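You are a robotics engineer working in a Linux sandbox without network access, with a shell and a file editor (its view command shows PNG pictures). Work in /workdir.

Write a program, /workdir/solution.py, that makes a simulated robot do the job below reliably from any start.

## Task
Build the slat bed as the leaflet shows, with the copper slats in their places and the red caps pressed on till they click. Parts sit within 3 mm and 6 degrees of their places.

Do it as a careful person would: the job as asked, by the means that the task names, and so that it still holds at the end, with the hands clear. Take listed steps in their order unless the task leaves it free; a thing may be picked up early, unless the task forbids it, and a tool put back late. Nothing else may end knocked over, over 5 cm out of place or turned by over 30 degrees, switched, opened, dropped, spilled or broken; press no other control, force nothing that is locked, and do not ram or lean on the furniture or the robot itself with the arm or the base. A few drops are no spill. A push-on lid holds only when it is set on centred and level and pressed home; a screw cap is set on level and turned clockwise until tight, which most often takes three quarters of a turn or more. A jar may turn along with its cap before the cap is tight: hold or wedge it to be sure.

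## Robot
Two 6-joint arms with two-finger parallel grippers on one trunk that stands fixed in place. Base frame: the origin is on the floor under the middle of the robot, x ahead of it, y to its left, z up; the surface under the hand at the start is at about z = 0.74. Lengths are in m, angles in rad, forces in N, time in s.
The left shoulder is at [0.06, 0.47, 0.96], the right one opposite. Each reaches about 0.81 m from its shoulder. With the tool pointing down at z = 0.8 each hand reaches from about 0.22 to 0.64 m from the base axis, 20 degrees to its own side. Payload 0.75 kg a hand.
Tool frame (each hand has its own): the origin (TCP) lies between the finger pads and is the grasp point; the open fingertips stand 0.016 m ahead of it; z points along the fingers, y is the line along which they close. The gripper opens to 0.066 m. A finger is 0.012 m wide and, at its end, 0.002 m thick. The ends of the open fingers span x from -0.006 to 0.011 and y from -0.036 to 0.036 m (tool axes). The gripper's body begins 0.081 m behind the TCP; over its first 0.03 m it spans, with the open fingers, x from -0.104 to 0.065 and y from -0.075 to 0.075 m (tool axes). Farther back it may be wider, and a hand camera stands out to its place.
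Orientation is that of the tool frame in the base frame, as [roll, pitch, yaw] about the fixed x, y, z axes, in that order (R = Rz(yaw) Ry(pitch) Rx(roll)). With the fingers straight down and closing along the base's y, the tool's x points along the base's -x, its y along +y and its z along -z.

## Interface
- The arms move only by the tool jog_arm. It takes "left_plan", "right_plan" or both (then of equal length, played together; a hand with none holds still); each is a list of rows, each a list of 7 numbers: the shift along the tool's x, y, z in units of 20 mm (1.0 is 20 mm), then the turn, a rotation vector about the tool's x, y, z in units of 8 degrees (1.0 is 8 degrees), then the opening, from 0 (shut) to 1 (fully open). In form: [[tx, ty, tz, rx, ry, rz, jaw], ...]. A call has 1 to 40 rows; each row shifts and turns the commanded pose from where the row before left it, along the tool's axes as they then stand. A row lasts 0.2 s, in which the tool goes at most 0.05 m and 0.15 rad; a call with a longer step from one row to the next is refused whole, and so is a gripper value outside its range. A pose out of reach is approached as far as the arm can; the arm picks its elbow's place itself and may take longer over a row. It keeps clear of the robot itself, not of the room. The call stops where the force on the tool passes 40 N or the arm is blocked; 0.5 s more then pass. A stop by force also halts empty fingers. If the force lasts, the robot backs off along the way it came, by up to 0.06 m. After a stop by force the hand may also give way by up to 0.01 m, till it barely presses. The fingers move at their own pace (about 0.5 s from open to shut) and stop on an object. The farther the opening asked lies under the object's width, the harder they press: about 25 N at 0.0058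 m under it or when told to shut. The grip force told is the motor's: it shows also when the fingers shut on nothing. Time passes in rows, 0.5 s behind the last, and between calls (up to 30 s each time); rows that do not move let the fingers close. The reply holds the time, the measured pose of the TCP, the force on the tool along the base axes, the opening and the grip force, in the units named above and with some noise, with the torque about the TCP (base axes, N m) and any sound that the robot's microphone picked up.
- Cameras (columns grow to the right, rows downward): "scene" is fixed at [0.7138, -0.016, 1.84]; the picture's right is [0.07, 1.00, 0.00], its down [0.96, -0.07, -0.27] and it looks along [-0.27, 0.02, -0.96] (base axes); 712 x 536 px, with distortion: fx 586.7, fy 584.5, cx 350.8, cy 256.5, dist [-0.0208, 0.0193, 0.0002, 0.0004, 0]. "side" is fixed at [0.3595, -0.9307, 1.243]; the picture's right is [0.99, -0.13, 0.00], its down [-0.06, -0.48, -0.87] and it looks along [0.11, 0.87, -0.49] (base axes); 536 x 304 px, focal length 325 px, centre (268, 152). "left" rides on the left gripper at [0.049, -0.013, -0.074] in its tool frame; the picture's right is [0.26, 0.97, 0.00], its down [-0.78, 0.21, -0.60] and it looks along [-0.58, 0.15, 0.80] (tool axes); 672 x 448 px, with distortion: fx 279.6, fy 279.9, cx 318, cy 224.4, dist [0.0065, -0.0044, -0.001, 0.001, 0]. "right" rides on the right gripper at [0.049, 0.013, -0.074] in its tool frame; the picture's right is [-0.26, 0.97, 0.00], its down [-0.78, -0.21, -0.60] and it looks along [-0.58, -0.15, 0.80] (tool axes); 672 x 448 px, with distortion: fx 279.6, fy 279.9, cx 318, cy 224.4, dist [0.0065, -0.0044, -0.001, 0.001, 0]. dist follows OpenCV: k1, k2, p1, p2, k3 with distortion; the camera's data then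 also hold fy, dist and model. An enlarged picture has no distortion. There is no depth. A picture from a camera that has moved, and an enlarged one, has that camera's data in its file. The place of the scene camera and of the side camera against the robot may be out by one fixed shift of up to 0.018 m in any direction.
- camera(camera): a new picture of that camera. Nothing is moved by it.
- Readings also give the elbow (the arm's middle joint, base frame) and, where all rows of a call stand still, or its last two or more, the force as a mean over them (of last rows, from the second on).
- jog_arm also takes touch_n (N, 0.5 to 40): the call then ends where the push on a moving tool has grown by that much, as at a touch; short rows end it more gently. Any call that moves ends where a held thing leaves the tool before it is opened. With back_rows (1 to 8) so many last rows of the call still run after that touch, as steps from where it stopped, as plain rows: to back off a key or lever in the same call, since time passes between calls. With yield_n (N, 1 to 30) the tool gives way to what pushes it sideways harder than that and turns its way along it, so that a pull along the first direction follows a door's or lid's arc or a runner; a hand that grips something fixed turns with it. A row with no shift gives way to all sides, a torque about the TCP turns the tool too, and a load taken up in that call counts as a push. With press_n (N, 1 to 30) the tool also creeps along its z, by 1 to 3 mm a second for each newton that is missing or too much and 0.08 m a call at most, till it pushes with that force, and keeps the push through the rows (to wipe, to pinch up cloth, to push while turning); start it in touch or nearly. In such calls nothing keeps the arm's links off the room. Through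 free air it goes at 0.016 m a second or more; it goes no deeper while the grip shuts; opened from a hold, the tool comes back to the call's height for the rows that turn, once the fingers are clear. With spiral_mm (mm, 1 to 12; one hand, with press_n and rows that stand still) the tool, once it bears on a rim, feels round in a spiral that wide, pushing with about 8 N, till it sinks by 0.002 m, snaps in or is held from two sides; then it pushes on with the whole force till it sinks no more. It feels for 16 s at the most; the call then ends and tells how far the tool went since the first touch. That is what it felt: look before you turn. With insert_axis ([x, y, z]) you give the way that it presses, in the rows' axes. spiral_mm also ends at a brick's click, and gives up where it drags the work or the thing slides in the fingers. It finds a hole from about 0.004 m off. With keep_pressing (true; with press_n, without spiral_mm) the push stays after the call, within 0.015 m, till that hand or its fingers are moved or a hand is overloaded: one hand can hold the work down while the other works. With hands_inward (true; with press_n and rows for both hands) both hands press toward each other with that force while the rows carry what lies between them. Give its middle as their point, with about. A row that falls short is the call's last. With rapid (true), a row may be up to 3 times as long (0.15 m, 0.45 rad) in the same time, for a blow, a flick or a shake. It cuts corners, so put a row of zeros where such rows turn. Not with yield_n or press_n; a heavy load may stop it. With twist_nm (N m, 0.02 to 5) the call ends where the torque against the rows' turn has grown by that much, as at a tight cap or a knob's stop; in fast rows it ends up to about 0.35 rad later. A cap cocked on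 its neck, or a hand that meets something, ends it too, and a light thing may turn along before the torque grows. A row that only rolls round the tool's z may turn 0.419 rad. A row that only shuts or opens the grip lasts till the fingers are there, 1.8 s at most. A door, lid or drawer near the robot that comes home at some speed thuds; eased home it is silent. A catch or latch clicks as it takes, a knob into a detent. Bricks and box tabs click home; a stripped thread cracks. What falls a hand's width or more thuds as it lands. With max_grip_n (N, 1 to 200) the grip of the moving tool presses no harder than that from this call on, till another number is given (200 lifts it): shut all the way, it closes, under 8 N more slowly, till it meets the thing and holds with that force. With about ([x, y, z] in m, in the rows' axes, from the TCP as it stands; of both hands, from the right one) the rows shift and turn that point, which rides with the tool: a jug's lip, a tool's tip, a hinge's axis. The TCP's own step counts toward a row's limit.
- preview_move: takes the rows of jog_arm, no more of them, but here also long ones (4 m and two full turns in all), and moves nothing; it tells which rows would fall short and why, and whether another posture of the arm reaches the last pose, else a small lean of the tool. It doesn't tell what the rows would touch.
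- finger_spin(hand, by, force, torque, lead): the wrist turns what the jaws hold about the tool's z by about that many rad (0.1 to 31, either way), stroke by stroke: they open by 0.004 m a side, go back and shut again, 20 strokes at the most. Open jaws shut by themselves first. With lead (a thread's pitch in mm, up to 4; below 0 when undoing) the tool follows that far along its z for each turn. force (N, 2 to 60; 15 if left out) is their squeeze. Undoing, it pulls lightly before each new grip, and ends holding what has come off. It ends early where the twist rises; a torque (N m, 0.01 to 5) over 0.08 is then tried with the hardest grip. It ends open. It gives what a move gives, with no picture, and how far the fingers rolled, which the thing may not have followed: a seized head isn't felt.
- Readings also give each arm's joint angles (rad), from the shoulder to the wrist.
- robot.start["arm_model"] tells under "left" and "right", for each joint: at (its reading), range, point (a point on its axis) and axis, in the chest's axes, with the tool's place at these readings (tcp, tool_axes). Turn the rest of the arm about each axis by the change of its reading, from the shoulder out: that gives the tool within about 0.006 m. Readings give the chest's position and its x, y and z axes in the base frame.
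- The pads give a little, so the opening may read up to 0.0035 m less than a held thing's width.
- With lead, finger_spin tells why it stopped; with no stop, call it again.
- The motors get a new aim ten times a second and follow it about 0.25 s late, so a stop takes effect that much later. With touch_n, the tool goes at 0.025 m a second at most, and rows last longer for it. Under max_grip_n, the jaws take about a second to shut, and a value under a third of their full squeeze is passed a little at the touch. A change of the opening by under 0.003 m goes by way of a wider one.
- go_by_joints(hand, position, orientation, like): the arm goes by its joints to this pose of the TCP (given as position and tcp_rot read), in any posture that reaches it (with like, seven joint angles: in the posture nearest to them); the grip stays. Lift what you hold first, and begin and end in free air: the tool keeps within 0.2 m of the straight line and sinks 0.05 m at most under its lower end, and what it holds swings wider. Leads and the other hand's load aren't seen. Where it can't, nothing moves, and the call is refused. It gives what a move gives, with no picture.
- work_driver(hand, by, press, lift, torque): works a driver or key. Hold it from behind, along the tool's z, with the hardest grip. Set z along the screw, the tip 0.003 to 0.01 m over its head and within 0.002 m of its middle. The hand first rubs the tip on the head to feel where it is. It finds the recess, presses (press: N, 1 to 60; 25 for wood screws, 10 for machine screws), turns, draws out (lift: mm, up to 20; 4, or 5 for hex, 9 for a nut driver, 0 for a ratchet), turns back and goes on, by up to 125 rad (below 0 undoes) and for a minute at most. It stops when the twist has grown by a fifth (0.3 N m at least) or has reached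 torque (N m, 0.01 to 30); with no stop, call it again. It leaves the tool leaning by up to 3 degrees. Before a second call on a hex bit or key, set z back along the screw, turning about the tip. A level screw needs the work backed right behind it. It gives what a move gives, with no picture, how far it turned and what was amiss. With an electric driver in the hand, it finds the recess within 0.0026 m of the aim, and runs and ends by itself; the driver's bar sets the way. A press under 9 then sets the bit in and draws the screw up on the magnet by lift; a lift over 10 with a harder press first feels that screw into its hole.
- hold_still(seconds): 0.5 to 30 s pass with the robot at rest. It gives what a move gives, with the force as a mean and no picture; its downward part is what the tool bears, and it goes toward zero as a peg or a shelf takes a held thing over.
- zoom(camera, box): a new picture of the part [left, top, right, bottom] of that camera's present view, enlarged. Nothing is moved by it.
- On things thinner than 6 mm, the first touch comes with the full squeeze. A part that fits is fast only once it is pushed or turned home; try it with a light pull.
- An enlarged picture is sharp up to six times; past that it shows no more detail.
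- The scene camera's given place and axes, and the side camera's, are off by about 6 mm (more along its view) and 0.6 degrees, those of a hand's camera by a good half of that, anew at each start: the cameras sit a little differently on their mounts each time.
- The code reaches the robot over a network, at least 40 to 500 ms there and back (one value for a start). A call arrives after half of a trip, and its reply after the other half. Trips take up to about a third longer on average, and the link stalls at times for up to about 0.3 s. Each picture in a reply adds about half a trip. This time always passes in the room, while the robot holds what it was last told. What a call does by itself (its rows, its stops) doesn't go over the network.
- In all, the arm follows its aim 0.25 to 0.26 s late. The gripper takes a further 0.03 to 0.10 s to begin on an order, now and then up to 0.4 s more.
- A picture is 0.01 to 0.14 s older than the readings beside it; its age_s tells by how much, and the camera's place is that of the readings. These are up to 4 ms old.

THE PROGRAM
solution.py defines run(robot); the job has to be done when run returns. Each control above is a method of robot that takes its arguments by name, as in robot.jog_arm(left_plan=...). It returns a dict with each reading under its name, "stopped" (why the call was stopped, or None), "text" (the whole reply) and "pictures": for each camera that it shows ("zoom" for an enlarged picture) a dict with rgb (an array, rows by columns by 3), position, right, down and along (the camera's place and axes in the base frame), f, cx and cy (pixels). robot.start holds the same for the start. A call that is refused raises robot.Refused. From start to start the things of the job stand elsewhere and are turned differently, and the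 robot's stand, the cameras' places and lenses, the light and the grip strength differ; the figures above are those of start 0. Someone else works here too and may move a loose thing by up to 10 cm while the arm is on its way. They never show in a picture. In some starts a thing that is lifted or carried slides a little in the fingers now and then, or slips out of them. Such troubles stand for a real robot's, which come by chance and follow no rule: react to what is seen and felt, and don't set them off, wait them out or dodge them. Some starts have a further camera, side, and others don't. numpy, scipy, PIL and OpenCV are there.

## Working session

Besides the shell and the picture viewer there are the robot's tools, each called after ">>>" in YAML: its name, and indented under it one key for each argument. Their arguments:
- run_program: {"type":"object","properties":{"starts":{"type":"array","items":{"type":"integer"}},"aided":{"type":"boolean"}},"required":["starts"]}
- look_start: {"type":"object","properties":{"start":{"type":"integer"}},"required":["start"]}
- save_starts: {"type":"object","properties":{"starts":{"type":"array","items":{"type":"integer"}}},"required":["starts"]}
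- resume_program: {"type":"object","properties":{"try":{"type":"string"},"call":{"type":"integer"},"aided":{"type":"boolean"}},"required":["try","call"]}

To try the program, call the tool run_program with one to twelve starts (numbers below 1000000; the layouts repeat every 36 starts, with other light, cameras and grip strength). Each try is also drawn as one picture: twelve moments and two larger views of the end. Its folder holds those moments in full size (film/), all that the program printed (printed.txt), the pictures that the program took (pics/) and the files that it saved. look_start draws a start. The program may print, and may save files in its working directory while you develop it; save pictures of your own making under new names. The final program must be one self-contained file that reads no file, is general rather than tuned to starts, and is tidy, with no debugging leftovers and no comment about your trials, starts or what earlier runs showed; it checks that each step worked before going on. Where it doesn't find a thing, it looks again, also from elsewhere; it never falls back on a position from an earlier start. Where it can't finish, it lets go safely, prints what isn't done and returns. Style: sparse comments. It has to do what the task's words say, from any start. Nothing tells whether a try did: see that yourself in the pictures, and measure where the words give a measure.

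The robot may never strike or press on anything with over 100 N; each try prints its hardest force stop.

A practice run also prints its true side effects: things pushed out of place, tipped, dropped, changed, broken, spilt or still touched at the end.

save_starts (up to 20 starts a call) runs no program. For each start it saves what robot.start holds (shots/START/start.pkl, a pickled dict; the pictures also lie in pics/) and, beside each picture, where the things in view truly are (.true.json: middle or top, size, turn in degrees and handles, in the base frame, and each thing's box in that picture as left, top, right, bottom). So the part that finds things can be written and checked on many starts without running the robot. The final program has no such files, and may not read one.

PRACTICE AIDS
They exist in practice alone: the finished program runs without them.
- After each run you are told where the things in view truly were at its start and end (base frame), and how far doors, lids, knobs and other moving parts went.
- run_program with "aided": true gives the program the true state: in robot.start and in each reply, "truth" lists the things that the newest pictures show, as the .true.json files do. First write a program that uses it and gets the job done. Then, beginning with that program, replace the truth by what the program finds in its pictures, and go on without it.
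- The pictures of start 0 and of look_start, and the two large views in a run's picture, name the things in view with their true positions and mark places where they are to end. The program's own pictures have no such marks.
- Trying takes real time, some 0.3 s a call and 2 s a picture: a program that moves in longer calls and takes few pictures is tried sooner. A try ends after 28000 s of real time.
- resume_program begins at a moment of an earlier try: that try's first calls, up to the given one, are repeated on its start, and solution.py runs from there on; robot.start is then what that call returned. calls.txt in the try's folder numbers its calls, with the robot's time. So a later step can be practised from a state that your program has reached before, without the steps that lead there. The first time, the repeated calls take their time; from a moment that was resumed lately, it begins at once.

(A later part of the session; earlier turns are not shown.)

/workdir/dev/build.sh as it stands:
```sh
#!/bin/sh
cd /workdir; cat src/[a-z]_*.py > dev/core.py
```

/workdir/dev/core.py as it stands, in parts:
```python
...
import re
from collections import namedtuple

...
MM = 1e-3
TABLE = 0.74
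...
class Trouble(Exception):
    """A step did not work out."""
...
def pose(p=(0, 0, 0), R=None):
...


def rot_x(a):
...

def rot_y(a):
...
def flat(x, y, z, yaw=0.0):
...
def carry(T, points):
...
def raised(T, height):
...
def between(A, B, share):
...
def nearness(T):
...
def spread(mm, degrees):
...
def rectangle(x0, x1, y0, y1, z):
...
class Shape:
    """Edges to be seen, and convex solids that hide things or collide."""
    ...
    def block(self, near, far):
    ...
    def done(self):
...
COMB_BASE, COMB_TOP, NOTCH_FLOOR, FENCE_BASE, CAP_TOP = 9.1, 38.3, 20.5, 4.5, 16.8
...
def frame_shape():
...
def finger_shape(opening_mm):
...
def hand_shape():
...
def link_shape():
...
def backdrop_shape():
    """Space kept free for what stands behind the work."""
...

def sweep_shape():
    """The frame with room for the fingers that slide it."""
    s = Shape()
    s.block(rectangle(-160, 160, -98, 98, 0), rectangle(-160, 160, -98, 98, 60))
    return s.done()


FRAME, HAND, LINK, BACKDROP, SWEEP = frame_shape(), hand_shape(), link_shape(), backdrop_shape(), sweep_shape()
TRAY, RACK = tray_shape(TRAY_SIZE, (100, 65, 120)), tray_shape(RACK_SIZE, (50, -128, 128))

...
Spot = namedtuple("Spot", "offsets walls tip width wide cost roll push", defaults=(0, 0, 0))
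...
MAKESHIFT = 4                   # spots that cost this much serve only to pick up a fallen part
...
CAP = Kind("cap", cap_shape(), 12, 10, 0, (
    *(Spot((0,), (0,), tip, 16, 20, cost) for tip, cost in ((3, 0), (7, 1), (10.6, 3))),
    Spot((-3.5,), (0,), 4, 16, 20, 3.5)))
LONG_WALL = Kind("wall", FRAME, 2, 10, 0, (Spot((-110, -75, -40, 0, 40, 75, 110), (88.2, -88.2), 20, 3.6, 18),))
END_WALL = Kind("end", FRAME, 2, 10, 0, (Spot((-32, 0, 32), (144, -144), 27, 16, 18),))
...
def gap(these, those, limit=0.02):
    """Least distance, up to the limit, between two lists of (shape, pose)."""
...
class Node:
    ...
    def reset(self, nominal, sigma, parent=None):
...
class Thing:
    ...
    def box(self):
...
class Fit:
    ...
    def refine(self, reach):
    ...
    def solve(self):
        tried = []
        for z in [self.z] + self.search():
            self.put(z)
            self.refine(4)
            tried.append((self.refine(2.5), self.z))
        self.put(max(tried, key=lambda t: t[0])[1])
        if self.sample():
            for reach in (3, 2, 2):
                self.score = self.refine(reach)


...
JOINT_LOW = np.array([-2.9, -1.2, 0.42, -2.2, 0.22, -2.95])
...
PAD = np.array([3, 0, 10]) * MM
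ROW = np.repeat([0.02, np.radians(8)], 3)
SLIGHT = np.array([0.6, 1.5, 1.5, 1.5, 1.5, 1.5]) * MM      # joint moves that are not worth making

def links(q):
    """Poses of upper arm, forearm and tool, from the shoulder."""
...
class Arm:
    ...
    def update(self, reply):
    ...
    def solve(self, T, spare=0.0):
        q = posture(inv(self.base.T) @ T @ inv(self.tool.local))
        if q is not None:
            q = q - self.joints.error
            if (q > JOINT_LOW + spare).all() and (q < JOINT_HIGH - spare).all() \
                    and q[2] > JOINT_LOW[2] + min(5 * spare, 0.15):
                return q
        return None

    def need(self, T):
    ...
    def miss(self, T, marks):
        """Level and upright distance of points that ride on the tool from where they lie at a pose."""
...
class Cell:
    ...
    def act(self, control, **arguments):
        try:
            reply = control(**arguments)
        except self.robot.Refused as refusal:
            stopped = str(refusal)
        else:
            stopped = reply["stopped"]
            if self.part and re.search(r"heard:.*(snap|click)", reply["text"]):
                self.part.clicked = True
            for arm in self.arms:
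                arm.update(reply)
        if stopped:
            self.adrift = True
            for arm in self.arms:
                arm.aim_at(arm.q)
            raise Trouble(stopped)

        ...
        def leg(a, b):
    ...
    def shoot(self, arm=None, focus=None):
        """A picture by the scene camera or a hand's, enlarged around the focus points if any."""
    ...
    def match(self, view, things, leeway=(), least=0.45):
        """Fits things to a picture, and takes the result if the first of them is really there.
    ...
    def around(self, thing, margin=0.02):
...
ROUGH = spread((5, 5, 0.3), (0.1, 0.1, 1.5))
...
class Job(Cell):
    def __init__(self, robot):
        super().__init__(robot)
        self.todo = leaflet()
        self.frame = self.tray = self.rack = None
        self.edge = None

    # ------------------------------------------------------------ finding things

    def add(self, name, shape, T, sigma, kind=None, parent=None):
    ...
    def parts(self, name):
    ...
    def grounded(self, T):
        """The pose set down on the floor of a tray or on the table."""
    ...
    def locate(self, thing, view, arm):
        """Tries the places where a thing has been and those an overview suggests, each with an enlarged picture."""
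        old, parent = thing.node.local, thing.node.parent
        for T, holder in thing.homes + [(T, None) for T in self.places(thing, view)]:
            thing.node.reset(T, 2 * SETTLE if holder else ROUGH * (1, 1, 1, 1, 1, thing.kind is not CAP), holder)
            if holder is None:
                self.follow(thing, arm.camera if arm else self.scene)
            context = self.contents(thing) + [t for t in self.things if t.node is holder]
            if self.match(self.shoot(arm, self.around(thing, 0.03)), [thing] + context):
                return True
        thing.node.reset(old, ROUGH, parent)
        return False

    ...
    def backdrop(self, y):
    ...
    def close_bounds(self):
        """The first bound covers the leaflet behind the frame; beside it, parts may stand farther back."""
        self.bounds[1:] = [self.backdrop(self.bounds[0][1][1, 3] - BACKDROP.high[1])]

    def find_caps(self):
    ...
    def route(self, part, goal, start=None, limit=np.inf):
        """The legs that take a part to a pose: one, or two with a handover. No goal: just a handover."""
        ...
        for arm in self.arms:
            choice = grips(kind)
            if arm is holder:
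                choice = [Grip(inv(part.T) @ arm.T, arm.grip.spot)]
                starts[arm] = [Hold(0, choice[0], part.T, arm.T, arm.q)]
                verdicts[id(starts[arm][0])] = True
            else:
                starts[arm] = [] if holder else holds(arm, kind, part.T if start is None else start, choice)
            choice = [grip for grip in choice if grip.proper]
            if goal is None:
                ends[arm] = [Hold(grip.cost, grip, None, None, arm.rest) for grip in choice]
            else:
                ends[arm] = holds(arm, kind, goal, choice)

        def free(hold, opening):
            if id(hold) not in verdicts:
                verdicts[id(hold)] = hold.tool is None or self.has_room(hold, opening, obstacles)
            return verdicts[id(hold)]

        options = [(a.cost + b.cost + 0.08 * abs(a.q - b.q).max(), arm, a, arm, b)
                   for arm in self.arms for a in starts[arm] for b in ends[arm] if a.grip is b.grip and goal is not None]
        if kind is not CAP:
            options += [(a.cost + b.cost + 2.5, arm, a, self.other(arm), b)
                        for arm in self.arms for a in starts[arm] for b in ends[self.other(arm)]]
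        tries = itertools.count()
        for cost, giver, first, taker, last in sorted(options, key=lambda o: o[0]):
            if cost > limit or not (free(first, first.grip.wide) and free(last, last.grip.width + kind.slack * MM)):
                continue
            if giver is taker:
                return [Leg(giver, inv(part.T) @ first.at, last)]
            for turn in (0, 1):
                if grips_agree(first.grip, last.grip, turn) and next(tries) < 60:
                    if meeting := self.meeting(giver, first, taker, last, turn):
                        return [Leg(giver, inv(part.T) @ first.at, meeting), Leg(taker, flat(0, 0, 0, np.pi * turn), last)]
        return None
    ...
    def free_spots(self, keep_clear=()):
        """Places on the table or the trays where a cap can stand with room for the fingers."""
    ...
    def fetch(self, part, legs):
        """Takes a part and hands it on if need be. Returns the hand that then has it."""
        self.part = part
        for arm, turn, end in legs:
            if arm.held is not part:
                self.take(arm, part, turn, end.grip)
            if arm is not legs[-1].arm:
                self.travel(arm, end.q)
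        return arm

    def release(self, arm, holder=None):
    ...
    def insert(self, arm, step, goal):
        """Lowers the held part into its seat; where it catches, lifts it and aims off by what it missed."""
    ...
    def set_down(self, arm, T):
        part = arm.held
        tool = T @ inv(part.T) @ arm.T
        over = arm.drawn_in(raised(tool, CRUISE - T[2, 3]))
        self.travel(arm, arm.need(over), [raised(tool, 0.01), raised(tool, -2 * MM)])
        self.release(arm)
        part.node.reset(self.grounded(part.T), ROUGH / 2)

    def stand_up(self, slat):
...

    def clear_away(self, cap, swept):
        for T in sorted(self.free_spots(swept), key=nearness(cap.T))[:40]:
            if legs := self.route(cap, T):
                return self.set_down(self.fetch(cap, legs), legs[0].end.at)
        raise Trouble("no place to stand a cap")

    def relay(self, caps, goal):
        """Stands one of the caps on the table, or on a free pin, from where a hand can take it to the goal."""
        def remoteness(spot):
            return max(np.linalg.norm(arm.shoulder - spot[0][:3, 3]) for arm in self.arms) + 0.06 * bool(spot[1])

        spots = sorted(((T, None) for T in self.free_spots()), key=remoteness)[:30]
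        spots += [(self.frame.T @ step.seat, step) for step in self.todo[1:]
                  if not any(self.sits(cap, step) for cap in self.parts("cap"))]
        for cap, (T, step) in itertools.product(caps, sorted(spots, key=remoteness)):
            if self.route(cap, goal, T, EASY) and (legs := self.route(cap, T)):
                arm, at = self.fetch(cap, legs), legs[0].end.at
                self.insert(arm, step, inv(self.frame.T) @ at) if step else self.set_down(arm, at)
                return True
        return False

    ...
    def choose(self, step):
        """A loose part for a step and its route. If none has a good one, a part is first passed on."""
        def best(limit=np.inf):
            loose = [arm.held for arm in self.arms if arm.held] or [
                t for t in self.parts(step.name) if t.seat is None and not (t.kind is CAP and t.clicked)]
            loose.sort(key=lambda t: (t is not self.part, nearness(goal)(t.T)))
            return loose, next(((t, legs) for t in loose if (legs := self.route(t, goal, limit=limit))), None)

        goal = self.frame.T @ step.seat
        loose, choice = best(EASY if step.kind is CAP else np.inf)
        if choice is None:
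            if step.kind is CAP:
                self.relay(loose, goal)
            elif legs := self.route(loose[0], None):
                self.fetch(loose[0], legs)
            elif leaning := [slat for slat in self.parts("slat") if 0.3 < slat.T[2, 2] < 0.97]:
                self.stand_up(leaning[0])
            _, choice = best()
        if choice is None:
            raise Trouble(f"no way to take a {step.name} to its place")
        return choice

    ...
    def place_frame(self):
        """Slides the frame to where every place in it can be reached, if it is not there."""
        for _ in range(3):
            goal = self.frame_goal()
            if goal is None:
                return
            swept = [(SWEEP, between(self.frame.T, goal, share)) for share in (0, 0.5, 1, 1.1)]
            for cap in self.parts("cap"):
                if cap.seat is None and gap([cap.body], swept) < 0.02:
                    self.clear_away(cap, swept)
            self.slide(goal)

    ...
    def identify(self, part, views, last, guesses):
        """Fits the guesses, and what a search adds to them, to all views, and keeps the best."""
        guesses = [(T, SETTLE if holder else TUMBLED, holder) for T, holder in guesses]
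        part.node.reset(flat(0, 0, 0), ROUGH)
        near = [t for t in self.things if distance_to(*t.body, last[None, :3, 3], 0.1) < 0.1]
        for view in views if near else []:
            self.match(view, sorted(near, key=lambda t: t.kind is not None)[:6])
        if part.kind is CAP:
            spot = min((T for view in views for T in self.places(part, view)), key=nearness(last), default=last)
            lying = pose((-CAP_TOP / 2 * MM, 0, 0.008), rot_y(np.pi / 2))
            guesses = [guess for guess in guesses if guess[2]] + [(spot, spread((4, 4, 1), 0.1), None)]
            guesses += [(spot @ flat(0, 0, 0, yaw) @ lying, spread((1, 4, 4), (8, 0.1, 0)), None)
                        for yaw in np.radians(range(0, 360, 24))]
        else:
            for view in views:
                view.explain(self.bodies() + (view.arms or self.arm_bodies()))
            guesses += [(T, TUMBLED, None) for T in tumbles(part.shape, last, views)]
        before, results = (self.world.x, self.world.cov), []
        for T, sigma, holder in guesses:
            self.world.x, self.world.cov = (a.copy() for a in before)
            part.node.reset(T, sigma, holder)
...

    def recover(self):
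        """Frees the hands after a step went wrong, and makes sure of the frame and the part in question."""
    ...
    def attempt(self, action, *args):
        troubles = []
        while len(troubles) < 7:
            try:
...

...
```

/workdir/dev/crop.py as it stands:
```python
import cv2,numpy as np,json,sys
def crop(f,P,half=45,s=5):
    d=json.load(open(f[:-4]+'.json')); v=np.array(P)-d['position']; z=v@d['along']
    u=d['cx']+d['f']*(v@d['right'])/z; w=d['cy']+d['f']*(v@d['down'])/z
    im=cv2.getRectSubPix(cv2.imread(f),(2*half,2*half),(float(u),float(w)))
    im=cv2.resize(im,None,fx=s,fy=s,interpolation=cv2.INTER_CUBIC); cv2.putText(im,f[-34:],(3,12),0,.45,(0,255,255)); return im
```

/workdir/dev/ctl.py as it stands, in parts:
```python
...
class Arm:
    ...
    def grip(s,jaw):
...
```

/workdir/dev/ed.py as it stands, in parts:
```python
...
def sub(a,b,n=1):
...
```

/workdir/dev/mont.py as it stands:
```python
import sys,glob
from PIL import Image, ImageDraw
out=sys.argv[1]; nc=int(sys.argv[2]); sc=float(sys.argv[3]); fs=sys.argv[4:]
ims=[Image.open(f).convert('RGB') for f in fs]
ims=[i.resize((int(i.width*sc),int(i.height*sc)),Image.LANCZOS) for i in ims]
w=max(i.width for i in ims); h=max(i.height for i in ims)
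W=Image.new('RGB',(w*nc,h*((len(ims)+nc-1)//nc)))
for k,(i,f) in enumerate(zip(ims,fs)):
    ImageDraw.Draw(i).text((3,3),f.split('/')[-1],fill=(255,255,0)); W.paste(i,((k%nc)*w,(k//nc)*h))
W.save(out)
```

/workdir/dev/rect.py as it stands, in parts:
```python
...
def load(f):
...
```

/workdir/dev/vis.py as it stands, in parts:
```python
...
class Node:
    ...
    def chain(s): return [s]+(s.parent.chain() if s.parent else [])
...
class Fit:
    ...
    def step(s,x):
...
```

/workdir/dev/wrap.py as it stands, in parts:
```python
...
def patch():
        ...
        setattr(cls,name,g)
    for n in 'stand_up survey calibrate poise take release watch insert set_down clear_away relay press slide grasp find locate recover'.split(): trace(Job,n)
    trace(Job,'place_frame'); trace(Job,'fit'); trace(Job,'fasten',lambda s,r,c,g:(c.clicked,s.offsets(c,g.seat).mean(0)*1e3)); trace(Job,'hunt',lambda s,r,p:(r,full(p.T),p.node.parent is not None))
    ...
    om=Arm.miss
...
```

View /workdir/v/b.png

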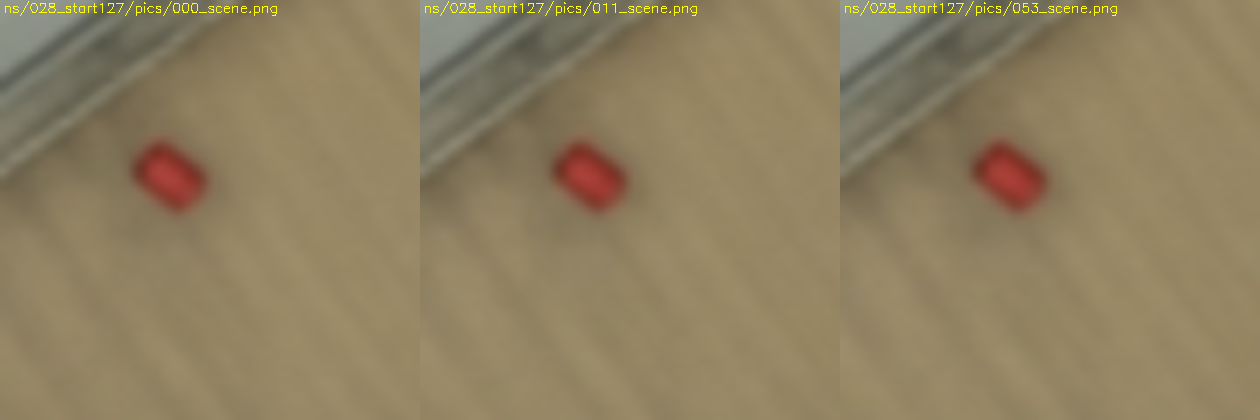

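```bash
cd /workdir; ls shots | tr '\n' ' '; python - <<'E'
import pickle
c=pickle.load(open('dev/caps.pkl','rb')); print(type(c),len(c)); k=list(c)[0] if isinstance(c,dict) else 0; print(k,str(c[k])[:300])
E
sed -n 1,200p dev/dry.py
```

```text
0 1 10 11 12 13 14 15 16 17 18 19 2 20 21 22 23 24 25 26 27 28 29 3 30 31 32 33 34 35 4 5 6 7 8 9 <class 'dict'> 36
0 [array([[ 1.      , -0.      ,  0.      ,  0.388   ],
       [ 0.      ,  1.      ,  0.      , -0.423875],
       [ 0.      ,  0.      ,  1.      ,  0.745   ],
       [ 0.      ,  0.      ,  0.      ,  1.      ]]), array([[ 1.     , -0.     ,  0.     ,  0.5997 ],
       [ 0.     ,  1.     ,  0.     
"""Kinematic dry run of the whole job on the saved layouts: planning only."""
import os
os.environ['OMP_NUM_THREADS']=os.environ['OPENBLAS_NUM_THREADS']='1'
import traceback,sys,pickle,time,collections; sys.path.insert(0,'/workdir/dev')
from core import *; import core; from lay import layout
np.set_printoptions(suppress=True,linewidth=220,precision=1)
def fmt(T): return '(%.0f %.0f %.0f)'%(*(T[:2,3]*1e3),np.degrees(yaw_of(T)))
class R:
    class Refused(Exception): pass
class Dry(Job):
    def __init__(s,n,jitter=0):
        r=R(); r.start=pickle.load(open(f'/workdir/shots/{n}/start.pkl','rb')); super().__init__(r)
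        s.n=n; s.rows=0; s.notes=[]; s.costs=[]; s.hits=collections.Counter(); s.check=True; s.thick=0
        rng=np.random.default_rng(n+100*jitter)
        if jitter:
            for a in s.arms: s.world.x[a.joints.slots]=rng.normal(size=6)*[.005,.008,.008,.02,.04,.04]; s.world.x[a.base.slots]=rng.normal(size=6)*spread(4,.3)
    def survey(s):
        L=layout(s.n); v=View(s.pictures['scene'],s.scene); s.edge=Chart(v,0).table_edge(); s.adrift=False
        P=lambda a:flat(a[0],a[1],TABLE,np.radians(a[2]))
        c1=max(L['slat comb'],key=lambda a:a[1]); S=np.array(L['steel slat']+L['copper slat'])
        s.frame=s.add('frame',FRAME,P(L['slat frame'][0]),ROUGH)
        s.tray=s.add('tray',TRAY,P(c1)@flat(0,-.1075,0),ROUGH); s.rack=s.add('rack',RACK,P((*S[:,:2].mean(0),S[0,2])),ROUGH)
        for y in TRAY_COMBS: s.add('comb',COMB.shape,seat(0,y,HOLDER_FLOOR),IN_HOLDER,COMB,s.tray.node)
        for i,y in enumerate(NOTCHES): s.add('copper slat' if i>5 else 'steel slat',SLAT.shape,seat(0,y,HOLDER_FLOOR),IN_HOLDER,SLAT,s.rack.node)
        s.bounds=[s.backdrop(s.frame.T[1,3]-.34)]
        s.add('pan',PAN.shape,s.grounded(P(L['slag pan'][0])),ROUGH,PAN)
        for f in L['fence']: s.add('fence',FENCE.shape,s.grounded(P(f)),ROUGH,FENCE)
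        caps=list(pickle.load(open('/workdir/dev/caps.pkl','rb'))[s.n]); s.edge=min([.225,.275,.325,.375],key=lambda e:abs(e-s.edge))
        if s.n==10: caps.append(flat(.715,-.44,TABLE))
        for i in range(4-len(caps)): caps.append(s.grounded(s.tray.T@flat(-.1+.06*i,-.18,0))); s.notes.append('fakecap')
        for T in caps:
            T=flat(*T[:3,3],yaw_of(s.tray.T)); L=inv(s.tray.T)@T
            if T[2,3]<TABLE+.001:
                for k in (0,1):
                    if abs(L[1-k,3])<TRAY.high[1-k] and abs(L[k,3])<TRAY.high[k]+.009: L[k,3]=np.sign(L[k,3])*(TRAY.high[k]+.009)
            s.add('cap',CAP.shape,s.tray.T@L,ROUGH,CAP)
        s.close_bounds()
        for a in s.arms: a.joints.q=a.rest; a.aim_at(a.rest)
    def shoot(s,*a,**k): return None
    def match(s,*a,**k): return True
    def jump(s,arm,q): arm.joints.q=q
    def inspect(s,*a): pass
    def sits(s,part,step): return super().sits(part,step) or (sys._getframe(1).f_code.co_name=='verify' and abs(s.offsets(part,step.seat)[:,2]).max()<.004)
    def send(s,aims,wait=0,**k):
        for arm,a in aims.items():
            if len(a): arm.joints.q=a[-1]+trail(a[-1]).mean(0); arm.aim_at(a[-1])
        if s.part and sys._getframe(1).f_code.co_name=='press': s.part.clicked=True
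    def move(s,arm,postures,opening=None,**k):
        if opening is not None: arm.asked=opening; arm.opening=opening or s.thick*MM
        s.rows+=len(postures)+5
        who=sys._getframe(1).f_code.co_name
        if s.check and who in('travel',):
            for q in postures[::2]:
                B=arm.bodies(q,loaded=False)
                for t in s.things:
                    if t is not arm.held and t is not s.part and gap(B,[t.body],.001)<0: s.hits[t.name+':'+sys._getframe(2).f_code.co_name+str(len(s.todo))]+=1
        if len(postures): arm.joints.q=postures[-1]; arm.aim_at(postures[-1])
    def grasp(s,arm,thing,turn,grip): s.thick=grip.spot.width; super().grasp(arm,thing,turn,grip)
    def find_caps(s): pass
    def relay(s,cap,goal):
        r=super().relay(cap,goal); s.notes.append('Rnone' if not r else 'Rpin' if s.part.node.parent else 'Rtab'); return r
    def route(s,part,goal,start=None,limit=np.inf):
        r=super().route(part,goal,start,limit)
        if r and start is None: s.costs.append((part.name.split()[-1][:2],len(r),r[-1].end.cost))
        return r
    def slide(s,goal):
        team=s.sliding_grips(goal); s.notes.append(f"slide{len(team)} {fmt(s.frame.T)}>{fmt(goal)}"); start=s.frame.T
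        team=[(a,0,start@t@g.T) for a,t,g in team]
        for arm,_,tool in team: s.poise(arm,s.frame,inv(start)@tool); arm.busy=True
        s.frame.node.reset(goal,ROUGH)
        for arm,_,tool in team: arm.joints.q=arm.need(goal@inv(start)@tool); arm.opening=.022; s.move(arm,s.rise(arm)); arm.busy=False
    def recover(s): raise Stop()
    def attempt(s,action,*args):
        try: return action(*args)
        except Trouble as e: raise Stop(f'{e} @{len(s.todo)} '+'<'.join(f.name for f in traceback.extract_tb(e.__traceback__)[:0:-1]))
class Stop(Exception): pass
def one(n,jitter=0):
    j=Dry(n,jitter); t=time.time(); res='ok'
    try: j.build()
    except (Stop,Trouble) as e: res='FAIL '+str(e)
    worst={}
    for k,l,c in j.costs: worst[k]=max(worst.get(k,0),c)
    near=j.frame.box()[:,0].min()-j.edge
    return f"{n:2d} {res} {' '.join(j.notes)} edge{near*1e3:+.0f} ho{sum(l>1 for _,l,_ in j.costs)} "+' '.join(f'{k}{c:.1f}' for k,c in worst.items())+f" rows{j.rows} {dict(j.hits) or ''} {time.time()-t:.0f}s",j
def line(a): return one(*a)[0]
if __name__=='__main__':
    jit=int(os.environ.get('J',0))
    with multiprocessing.Pool(2) as p:
        for l in p.imap(line,[(n,jit) for n in (list(map(int,sys.argv[1:])) or range(36))]): print(l,flush=True)
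```

```bash
cd /workdir; PYTHONPATH=$PYTHONPATH:dev python - <<'E'
from crop import *
import pickle
c=pickle.load(open('dev/caps.pkl','rb')); cells=[]
for n in range(36):
    row=[]
    for T in list(c[n])[:4]:
        f=f'shots/{n}/pics/000_scene.png'
        d=json.load(open(f[:-4]+'.json')); v=T[:3,3]+(0,0,.008)-d['position']; z=v@d['along']
        u=d['cx']+d['f']*(v@d['right'])/z; w=d['cy']+d['f']*(v@d['down'])/z
        im=cv2.getRectSubPix(cv2.imread(f),(24,24),(float(u),float(w))); row.append(cv2.resize(im,None,fx=4.5,fy=4.5,interpolation=cv2.INTER_CUBIC))
    while len(row)<4: row.append(row[0]*0)
    im=np.hstack(row+[row[0][:,:8]*0]); cv2.putText(im,str(n),(2,14),0,.55,(0,255,255),2); cells.append(im)
cv2.imwrite('v/b.png',np.vstack([np.hstack(cells[i:i+3]) for i in range(0,36,3)]))
E
```

```text
(no output)
```

View /workdir/v/b.png

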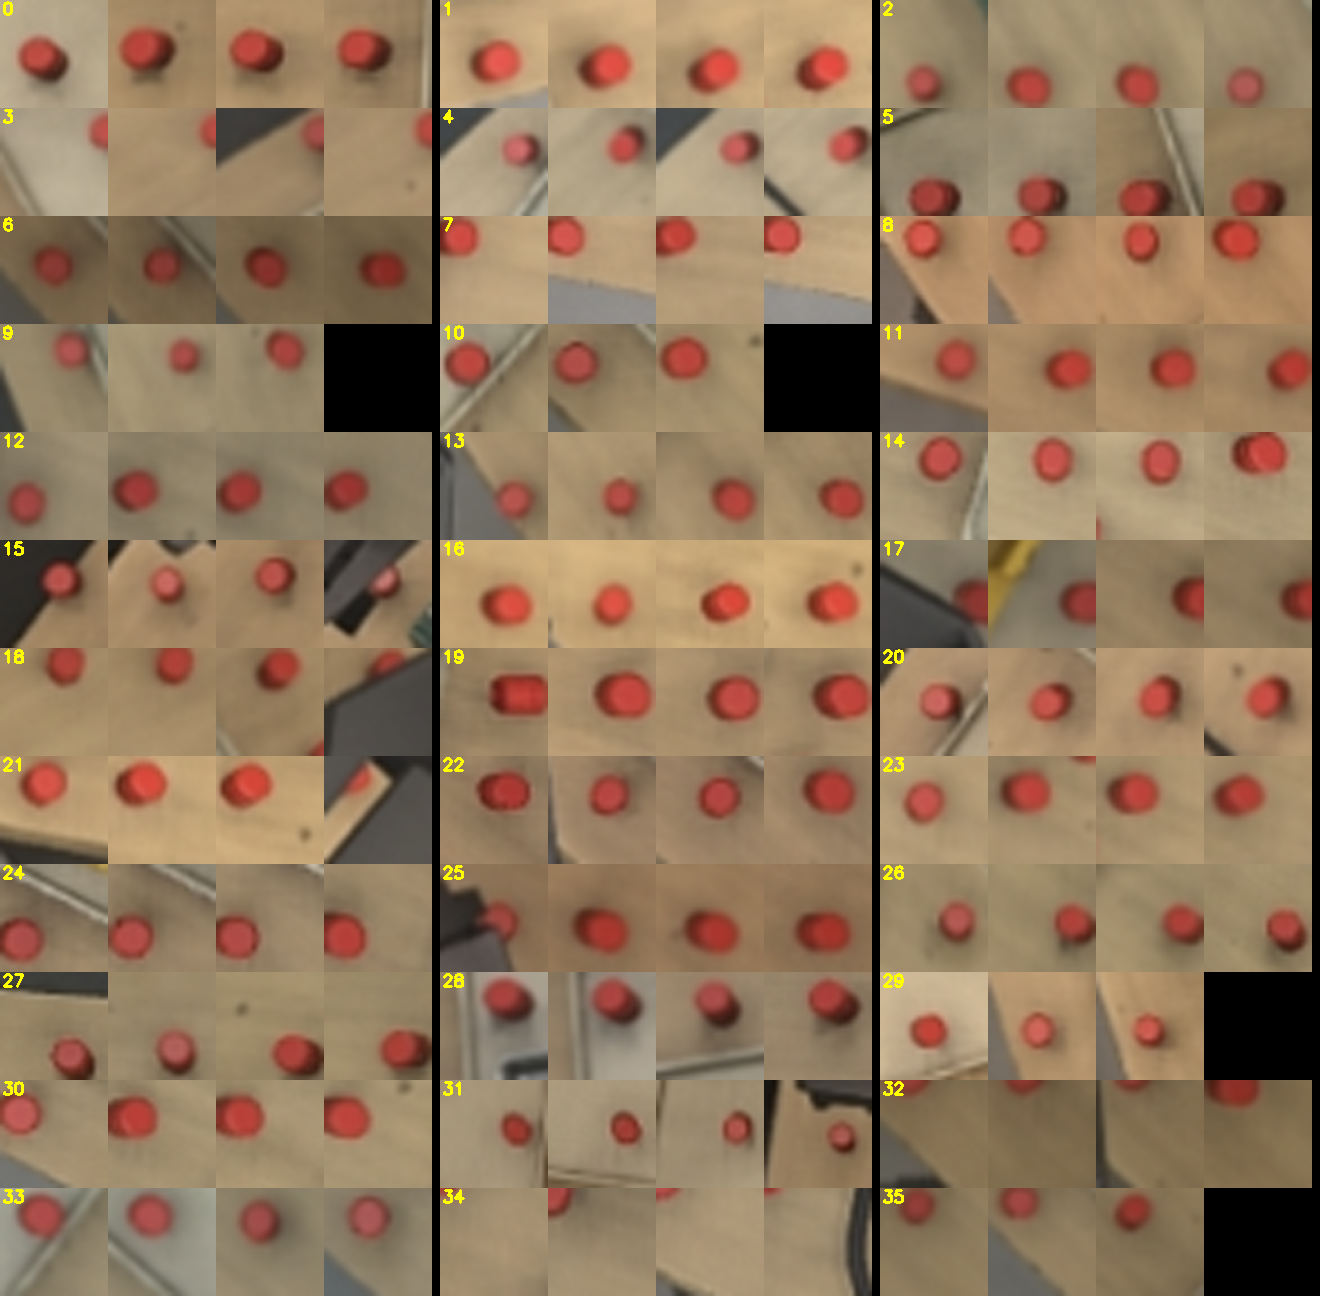

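```bash
cd /workdir; python dev/mont.py v/a.png 2 0.9 runs/028_start127/pics/011_scene.png runs/028_start127/pics/000_side.png runs/028_start125/pics/011_scene.png runs/028_start121/pics/011_scene.png; cat dev/x_drop.py; cat dev/ed.py
```

```text
"""Drops parts on purpose (practice only) during the job, to try the recovery."""
import wrap
from wrap import *
def main(job):
    rng=np.random.default_rng(int(abs(job.arms[0].q[0])*1e4)); done=set()
    plan={19:'air',18:'flat',16:'lean',15:'air',14:'flat',11:'lean',10:'top',9:'air',6:'flat',4:'flat',2:'air'}
    otake=Job.take
    def take(s,arm,part,turn,grip):
        otake(s,arm,part,turn,grip); n=len(s.todo); mode=plan.get(n)
        if mode is None or n in done or sys._getframe(2).f_code.co_name=='clear_away': return
        done.add(n); T0=part.T; hand=inv(T0)@arm.T; e=rng.choice([-1,1])
        if mode=='lean':
            others=[inv(T0)@t.T for t in s.parts('slat') if t is not part and t.seat is None]
            near=min(others,key=lambda L:abs(L[1,3])); e=-np.sign(near[1,3])
            s.move(arm,arm.line(raised(arm.T,.009),raised(T0,.009)@pose(R=rot_x(e*.25))@hand))
        elif mode=='air':
            s.move(arm,arm.line(raised(arm.T,.05),arm.drawn_in(pose((*rng.normal(size=2)*.012,rng.uniform(.06,.11)))@arm.T)))
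        elif mode=='top':
            s.move(arm,arm.line(raised(arm.T,.05),raised(T0,.06)@pose(R=rot_x(e*.7))@hand))
        else:
            opts=[]; obstacles=s.bodies(part)+s.bounds
            for x,y,yaw,e in itertools.product(np.arange(s.edge+.04,.62,.03),np.arange(-.6,.55,.03),(0,.3,-.3,np.pi/2),(1,-1)):
                G=s.grounded(flat(x,y,0,yaw_of(T0)+yaw))
                R=rot_y(e*1.0) if part.kind is CAP else rot_x(e*.8)
                at=raised(G,.022)@pose(R=R); q=arm.solve(at@hand,.1)
                if q is not None and carry(G,part.shape.box)[:,0].min()>s.edge+.02: opts.append((strain(q)+abs(q-arm.q).max()*.3+rng.random()*.3,G,at,q,e))
            for _,G,at,q,e in sorted(opts,key=lambda o:o[0]):
                lie=[(part.shape,raised(G,.012)@pose((0,d,0),None if part.kind is CAP else rot_x(e*np.pi/2))) for d in(-.02,0,.02)]
                if gap(lie,obstacles,.004)>=.004 and gap(arm.bodies(q,loaded=False),obstacles,.01)>=.01 and lowest(arm.bodies(q))>TABLE+.008 and arm.solve(raised(at@hand,.09)) is not None:
                    s.travel(arm,arm.need(raised(at@hand,.09)),[at@hand]); break
            else: log('NO PLACE'); print(part.name,'no place'); return
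        log('DROP',mode,part.name,full(part.T)); print('DROP',N[0],mode,part.name)
        arm.asked=grip.width+.012; s.send({arm:[]},wait=2)
        s.send({arm:arm.lead(arm.line(backed(arm.T,.03)))}) ; arm.asked=0; s.send({arm:[]},wait=3); s.adrift=True
        part.node.reset(part.T@pose(),spread(0,0)); P=at if mode=='flat' else T0; part.node.reset(P,spread(0,0))
        raise Trouble('dropped')
    Job.take=take
    job.build()
def run(robot): wrap.run(robot,main)
import glob
def sub(a,b,n=1):
    hits=[f for f in sorted(glob.glob('/workdir/src/*.py')) if a in open(f).read()]
    assert len(hits)==1,(hits,a)
    s=open(hits[0]).read(); assert n!=1 or s.count(a)==1,('twice',a); open(hits[0],'w').write(s.replace(a,b))
def between(a,b,new):
    hits=[f for f in sorted(glob.glob('/workdir/src/*.py')) if a in open(f).read()]
    assert len(hits)==1,(hits,a)
    s=open(hits[0]).read(); i=s.index(a); j=s.index(b,i+1) if b else len(s); open(hits[0],'w').write(s[:i]+new+s[j:])Traceback (most recent call last):
  File "/workdir/dev/mont.py", line 4, in <module>
    ims=[Image.open(f).convert('RGB') for f in fs]
         ~~~~~~~~~~^^^
    fp = builtins.open(filename, "rb")
FileNotFoundError: [Errno 2] No such file or directory: 'runs/028_start125/pics/011_scene.png'
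```

View /workdir/v/a.png

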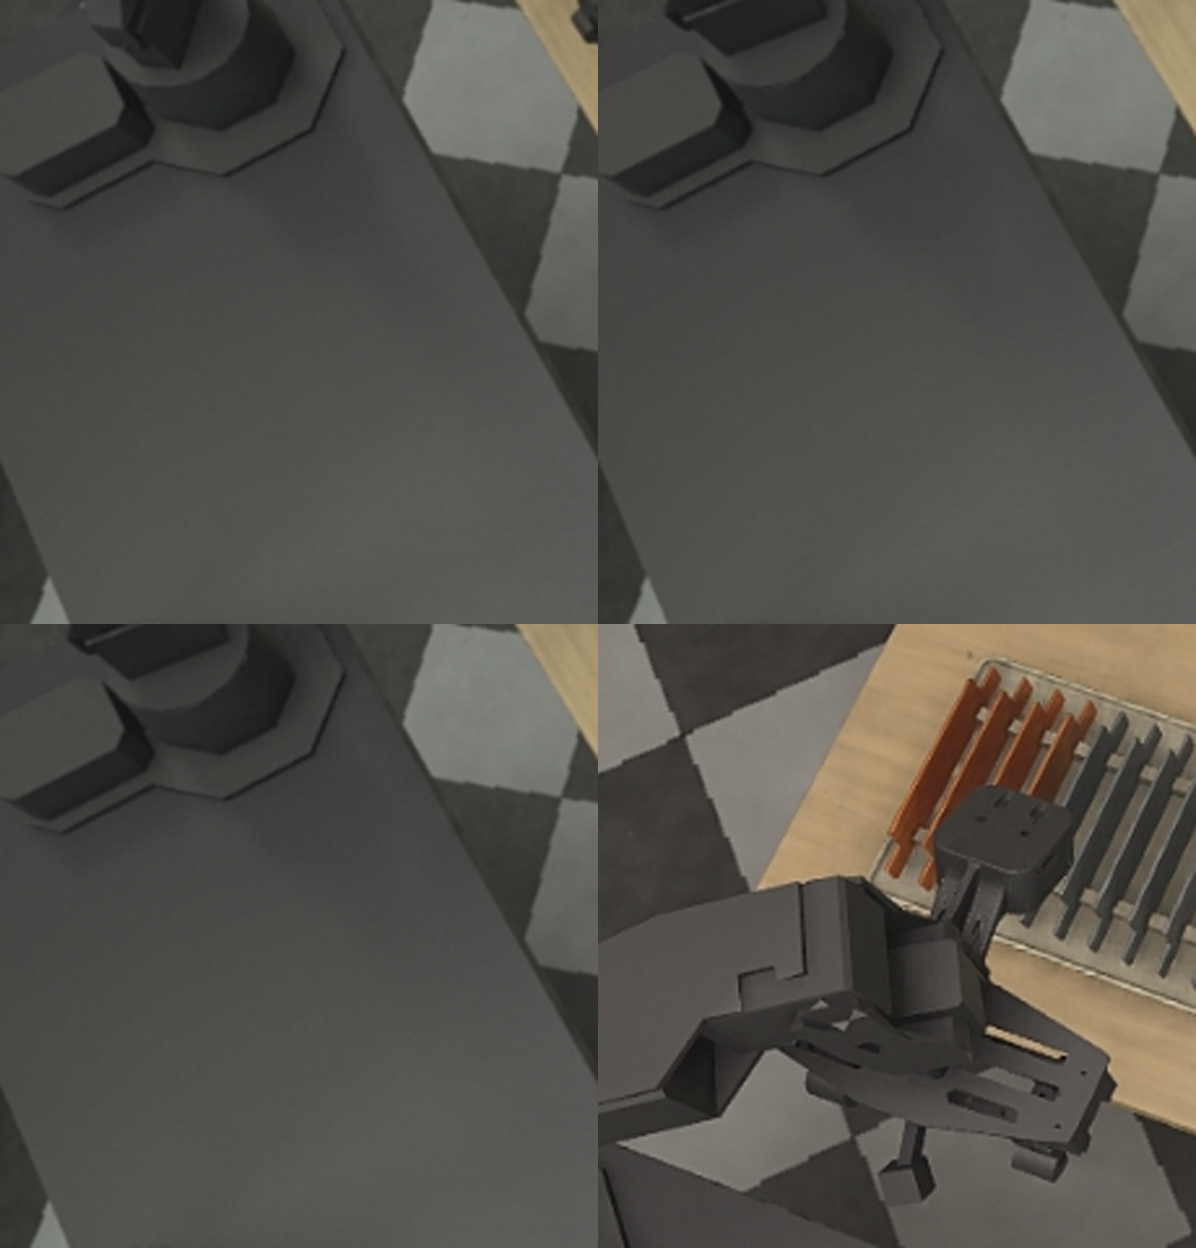

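```bash
cd /workdir; python dev/mont.py v/c.png 2 0.9 runs/028_start127/pics/011_scene.png runs/028_start127/pics/000_side.png runs/028_start125/pics/004_scene.png runs/028_start121/pics/004_scene.png && echo ok
```

```text
ok
```

View /workdir/v/c.png

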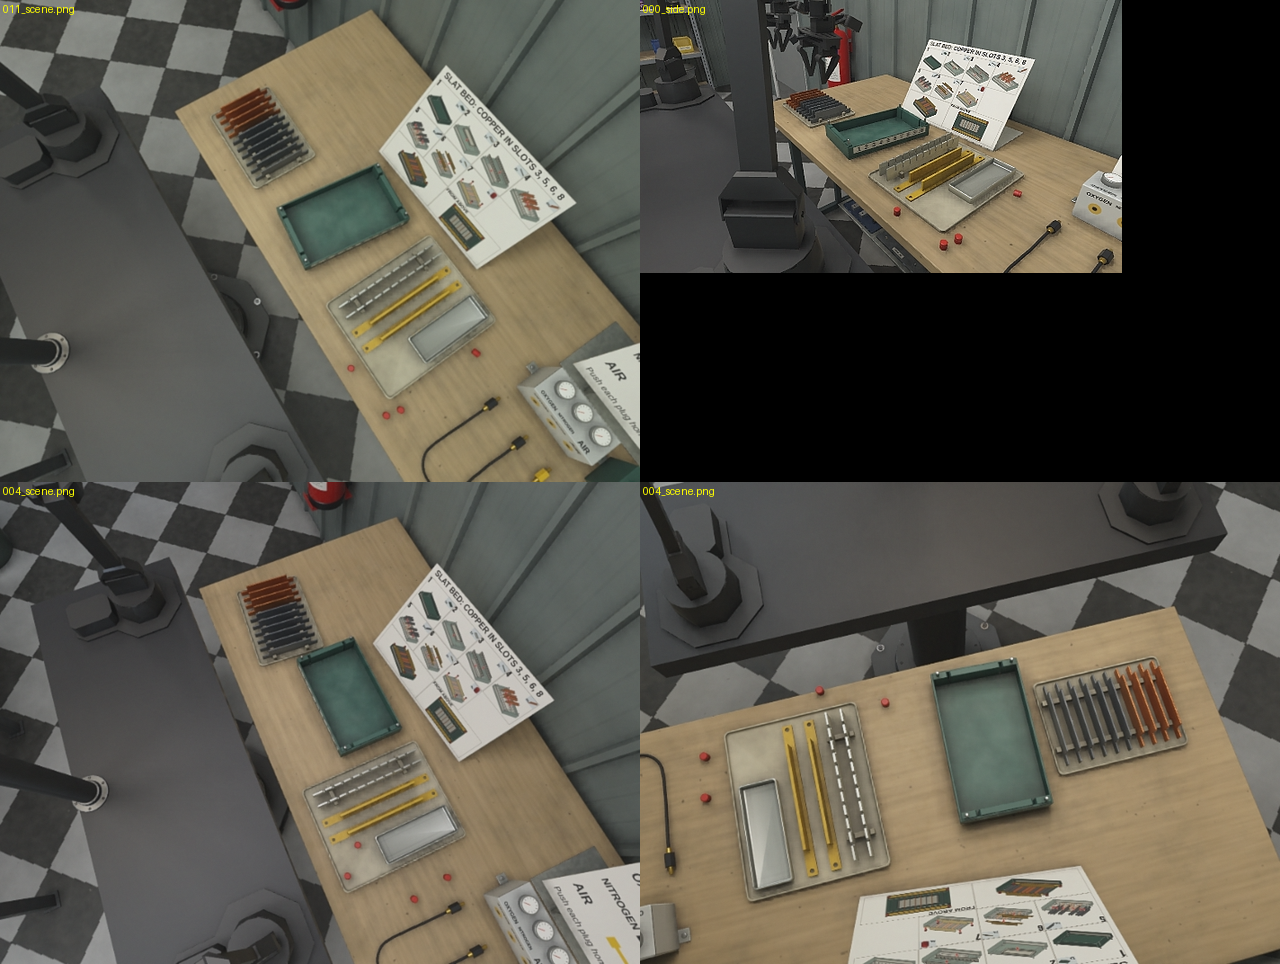

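```bash
cd /workdir; cp -r src dev/src_028; cat > /tmp/e1.py <<'E'
from ed import *
sub("from collections import namedtuple","from collections import Counter, namedtuple")
# shapes
sub('''def sweep_shape():''','''def kerb_shape():
    """Space kept free for what lies beside the work."""
    s = Shape()
    s.block(rectangle(250, 900, -150, 150, 0), rectangle(250, 900, -150, 150, 60))
    return s.done()


def sweep_shape():''')
sub('''FRAME, HAND, LINK, BACKDROP, SWEEP = frame_shape(), hand_shape(), link_shape(), backdrop_shape(), sweep_shape()
''','''FRAME, HAND, LINK = frame_shape(), hand_shape(), link_shape()
BACKDROP, KERB, SWEEP = backdrop_shape(), kerb_shape(), sweep_shape()
''')
sub('''    Spot((-3.5,), (0,), 4, 16, 20, 3.5)))
''','''    Spot((-3.5,), (0,), 4, 16, 20, 3.5),
    Spot((0,), (CAP_TOP / 2,), -4, CAP_TOP, 16, MAKESHIFT, np.pi / 2),
    Spot((0,), (0,), 4 - CAP_TOP, 16, 20, MAKESHIFT, np.pi)))
ON_SIDE = pose((-CAP_TOP / 2 * MM, 0, 0.008), rot_y(np.pi / 2))
ON_HEAD = pose((0, 0, CAP_TOP * MM), rot_x(np.pi))
''')
# trunk
sub('''SLIGHT = np.array(''','''PLATE = np.array([0.135, 0.13, -0.12])      # the corner of the plate under the arms, from a shoulder, with a margin
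SLIGHT = np.array(''')
sub('''                    and q[2] > JOINT_LOW[2] + min(5 * spare, 0.15):
                return q
        return None
''','''                    and q[2] > JOINT_LOW[2] + min(5 * spare, 0.15) and (spare < 0 or T[0, 3] > 0.38 or self.off_plate(q)):
                return q
        return None

    def off_plate(self, q):
        points = np.vstack([HAND.skin[::2], finger_shape(66).vertices])
        return (carry(links(q)[2], points) * (1, self.outward, 1) > PLATE).any(1).all()
''')
sub('''            stopped = reply["stopped"]
''','''            stopped = reply["stopped"] or "".join(re.findall(r".*out of reach.*", reply["text"]))
''')
# variety
sub('''        self.edge = None

''','''        self.edge = None
        self.tried = Counter()      # the grips used so far in the present step

''')
sub('''        tries = itertools.count()
        for cost, giver, first, taker, last in sorted(options, key=lambda o: o[0]):
''','''        tries, shunned = itertools.count(), Counter({key: count - 1 for key, count in self.tried.items()})
        options.sort(key=lambda o: o[0] + shunned[o[1], o[2].grip] + shunned[o[3], o[4].grip])
        for cost, giver, first, taker, last in options:
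''')
sub('''        self.part = part
        for arm, turn, end in legs:
''','''        self.part = part
        self.tried.update((leg.arm, leg.end.grip) for leg in legs)
        for arm, turn, end in legs:
''')
sub('''        troubles = []
        while''','''        troubles, self.tried = [], Counter()
        while''')
sub('''            choice = [grip for grip in choice if grip.proper]
''','''            choice = [grip for grip in choice if grip.proper or goal is not None and goal[2, 2] < 0.5]
''')
# set down
sub('''        self.release(arm)
        part.node.reset(self.grounded(part.T), ROUGH / 2)
''','''        if arm.miss(tool, [PAD])[1] > 7 * MM:
            raise Trouble(f"the {part.name} does not get down to the table")
        self.release(arm)
        part.node.reset(self.grounded(part.T) if T[2, 2] > 0.5 else T, ROUGH / 2)
''')
between('''    def clear_away(self''','''    def relay(self''','''    def move_cap(self, cap, spots):
        """Stands a cap on one of the spots, or else lays it there so that a hand can stand it up next."""
        lying = [(T, T @ flat(0, 0, 0, yaw) @ ON_SIDE) for T in spots[::3] for yaw in np.radians(range(0, 360, 30))]
        for T in itertools.chain(spots, (side for T, side in lying if self.route(cap, T, side))):
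            if legs := self.route(cap, T):
                return self.set_down(self.fetch(cap, legs), legs[0].end.at)
        raise Trouble("no place to stand a cap")

    def fallen(self, cap):
        return next((not arm.grip.proper for arm in self.arms if arm.held is cap), cap.T[2, 2] < 0.8)

    def stand_cap(self, cap):
        self.part, handy = cap, flat(0.42, np.copysign(0.28, cap.T[1, 3]), TABLE)
        for _ in range(4):
            self.recover()
            if not self.fallen(cap):
                return
            self.move_cap(cap, sorted(self.free_spots(), key=nearness(handy))[:120:3])
        raise Trouble("a cap does not stand up")

''')
sub('''                    self.clear_away(cap, swept)
''','''                    self.move_cap(cap, sorted(self.free_spots(swept), key=nearness(cap.T))[:40])
''')
sub('''        goal = self.frame.T @ step.seat
        loose, choice''','''        for cap in filter(self.fallen, self.parts("cap") if step.kind is CAP else []):
            self.stand_cap(cap)
        goal = self.frame.T @ step.seat
        loose, choice''')
sub('''            lying = pose((-CAP_TOP / 2 * MM, 0, 0.008), rot_y(np.pi / 2))
            guesses = [guess for guess in guesses if guess[2]] + [(spot, spread((4, 4, 1), 0.1), None)]
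            guesses += [(spot @ flat(0, 0, 0, yaw) @ lying, spread((1, 4, 4), (8, 0.1, 0)), None)
''','''            guesses = [guess for guess in guesses if guess[2]]
            guesses += [(T, spread((4, 4, 1), 0.1), None) for T in (spot, spot @ ON_HEAD)]
            guesses += [(spot @ flat(0, 0, 0, yaw) @ ON_SIDE, spread((1, 4, 4), (8, 0.1, 0)), None)
''')
sub('''            if self.match(self.shoot(arm, self.around(thing, 0.03)), [thing] + context):
                return True
''','''            close_up = self.shoot(arm, self.around(thing, 0.03))
            if self.match(close_up, [thing] + context, least=0.58 if thing.kind is CAP else 0.45) \\
                    or thing.kind is CAP and holder is None and self.identify(thing, [close_up], T, []):
                return True
''')
sub('''                if not self.edge - 0.04 < T[0, 3] < self.bounds[0][1][0, 3] + 0.12 \\
                        or gap([(thing.shape, raised(T, 0.002))], [self.bounds[0], self.rack.body]) <= 0:
''','''                body = [(thing.shape, raised(T, 0.002))]
                if not self.edge - 0.04 < T[0, 3] < self.bounds[0][1][0, 3] + 0.12 \\
                        or gap(body, [self.bounds[0], self.rack.body]) <= 0 \\
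                        or gap(body, [self.tray.body, self.frame.body], 0.3) >= 0.3:
''')
sub('''        self.bounds[1:] = [self.backdrop(self.bounds[0][1][1, 3] - BACKDROP.high[1])]
''','''        sides = np.concatenate([thing.box()[:, 1] for thing in self.things])
        self.bounds[1:] = [self.backdrop(self.bounds[0][1][1, 3] - BACKDROP.high[1])]
        self.bounds += [(KERB, flat(0, y, TABLE)) for y in (sides.min() - 0.22, sides.max() + 0.22)]
''')
sub('''            for reach in (3, 2, 2):
                self.score = self.refine(reach)''','''            for reach in (3, 2, 2):
                self.refine(reach)''')
E
PYTHONPATH=$PYTHONPATH:dev python /tmp/e1.py && sh dev/build.sh && sed -i "s/set_down clear_away relay/set_down move_cap stand_cap relay/" dev/wrap.py && cat > /tmp/body4.py <<'E'
import sys,pickle,glob; sys.path.insert(0,'dev')
from core import *
np.set_printoptions(suppress=True,linewidth=200,precision=3)
class A: pass
D=pickle.load(open('/tmp/D.pkl','rb')); miss=0;n=0; early=[]
for side,sh,qs,i,short in D:
    a=A(); a.outward=1 if side=='left' else -1
    ok=[Arm.off_plate(a,q) for q in qs]
    if i is not None and i>0:
        n+=1
        if ok[i]: miss+=1; print(side,qs[i],links(qs[i])[2][:3,3]+sh)
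        elif False in ok: early.append(i-ok.index(False))
print(n,miss,np.percentile(early,[5,25,50,75,95]))
tot=bad=0
for d in sorted(glob.glob('runs/02[3-9]_*/moves.pkl')):
    for n,side,goal,q0,held,fn,q,aim in pickle.load(open(d,'rb')):
        a=A(); a.outward=1 if side=='left' else -1; tot+=1
        if not Arm.off_plate(a,goal): bad+=1; print(d[5:-10],n,fn,held,end='; ')
print(tot,bad)
E
python /tmp/body4.py
```

```text
left [-0.334 -0.107  2.468 -0.001  1.455 -0.001] [0.167 0.433 0.895]
left [ 0.443 -0.967  2.563 -0.352  1.768 -1.027] [0.128 0.427 0.989]
left [ 0.301  0.104  2.615  0.74   1.139 -2.333] [0.144 0.624 0.847]
left [ 1.791 -0.857  2.7   -0.736  1.784  2.14 ] [0.183 0.52  0.993]
left [ 0.064 -0.167  2.56  -0.447  1.326 -0.483] [0.183 0.394 0.892]
left [-0.049 -0.052  2.718 -0.344  0.344 -2.177] [0.27  0.437 0.8  ]
left [ 0.466 -0.439  2.737 -0.191  0.809 -1.751] [0.215 0.517 0.86 ]
left [-0.394 -0.828  2.661  0.026  1.283  1.422] [0.167 0.431 0.929]
right [-0.418 -0.008  2.633 -0.005  0.523  2.773] [ 0.246 -0.553  0.8  ]
right [-0.427 -0.287  2.619  0.533  1.505 -2.625] [ 0.175 -0.411  0.924]
right [-0.45  -0.443  2.745 -0.001  0.985 -0.199] [ 0.167 -0.522  0.859]
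right [-0.079 -0.349  2.512 -0.191  1.56   2.282] [ 0.152 -0.515  0.931]
right [ 0.597 -0.625  2.694 -0.339  1.41   1.175] [ 0.159 -0.482  0.916]
right [ 0.907 -0.772  2.613 -0.373  1.595 -0.884] [ 0.159 -0.461  0.959]
left [ 0.046 -0.511  2.646 -0.326  1.228 -0.859] [0.183 0.415 0.904]
left [-1.978 -0.344  2.682  0.574  1.42  -2.631] [0.128 0.356 0.914]
left [ 1.267 -0.431  2.664 -0.517  1.66  -1.58 ] [0.167 0.484 0.948]
left [ 0.555 -0.003  2.675 -0.475  0.254 -2.244] [0.278 0.578 0.8  ]
right [-0.841 -1.117  2.734  0.543  1.584 -1.682] [ 0.167 -0.435  0.96 ]
right [ 1.014 -0.802  2.691 -0.735  1.796 -0.436] [ 0.183 -0.519  0.994]
right [-0.185 -0.918  2.695 -0.435  1.419  1.733] [ 0.128 -0.567  0.947]
right [ 0.54  -0.075  2.733 -0.676  1.189  1.739] [ 0.191 -0.527  0.865]
right [-0.107  0.039  2.657 -0.694  0.968 -1.65 ] [ 0.183 -0.589  0.83 ]
right [ 0.274  0.219  2.589  0.176  0.5   -2.817] [ 0.238 -0.402  0.76 ]
481 24 [2. 3. 3. 4. 5.]
023_start71 68 g ; 025_start67 86 travel comb; 025_start67 88 fetch comb; 026_start74 406 grasp ; 026_start77 67 g ; 026_start77 67 g ; 026_start77 69 g ; 026_start77 69 g ; 026_start81 117 insert comb; 026_start83 310 insert steel slat; 028_start121 470 grasp ; 028_start121 488 grasp ; 028_start121 506 grasp ; 028_start121 524 grasp ; 028_start121 542 grasp ; 028_start121 560 grasp ; 028_start121 578 grasp ; 028_start123 69 g ; 028_start123 71 g ; 028_start123 463 grasp ; 028_start123 525 grasp ; 028_start125 448 travel cap; 028_start125 455 grasp ; 5170 23
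```

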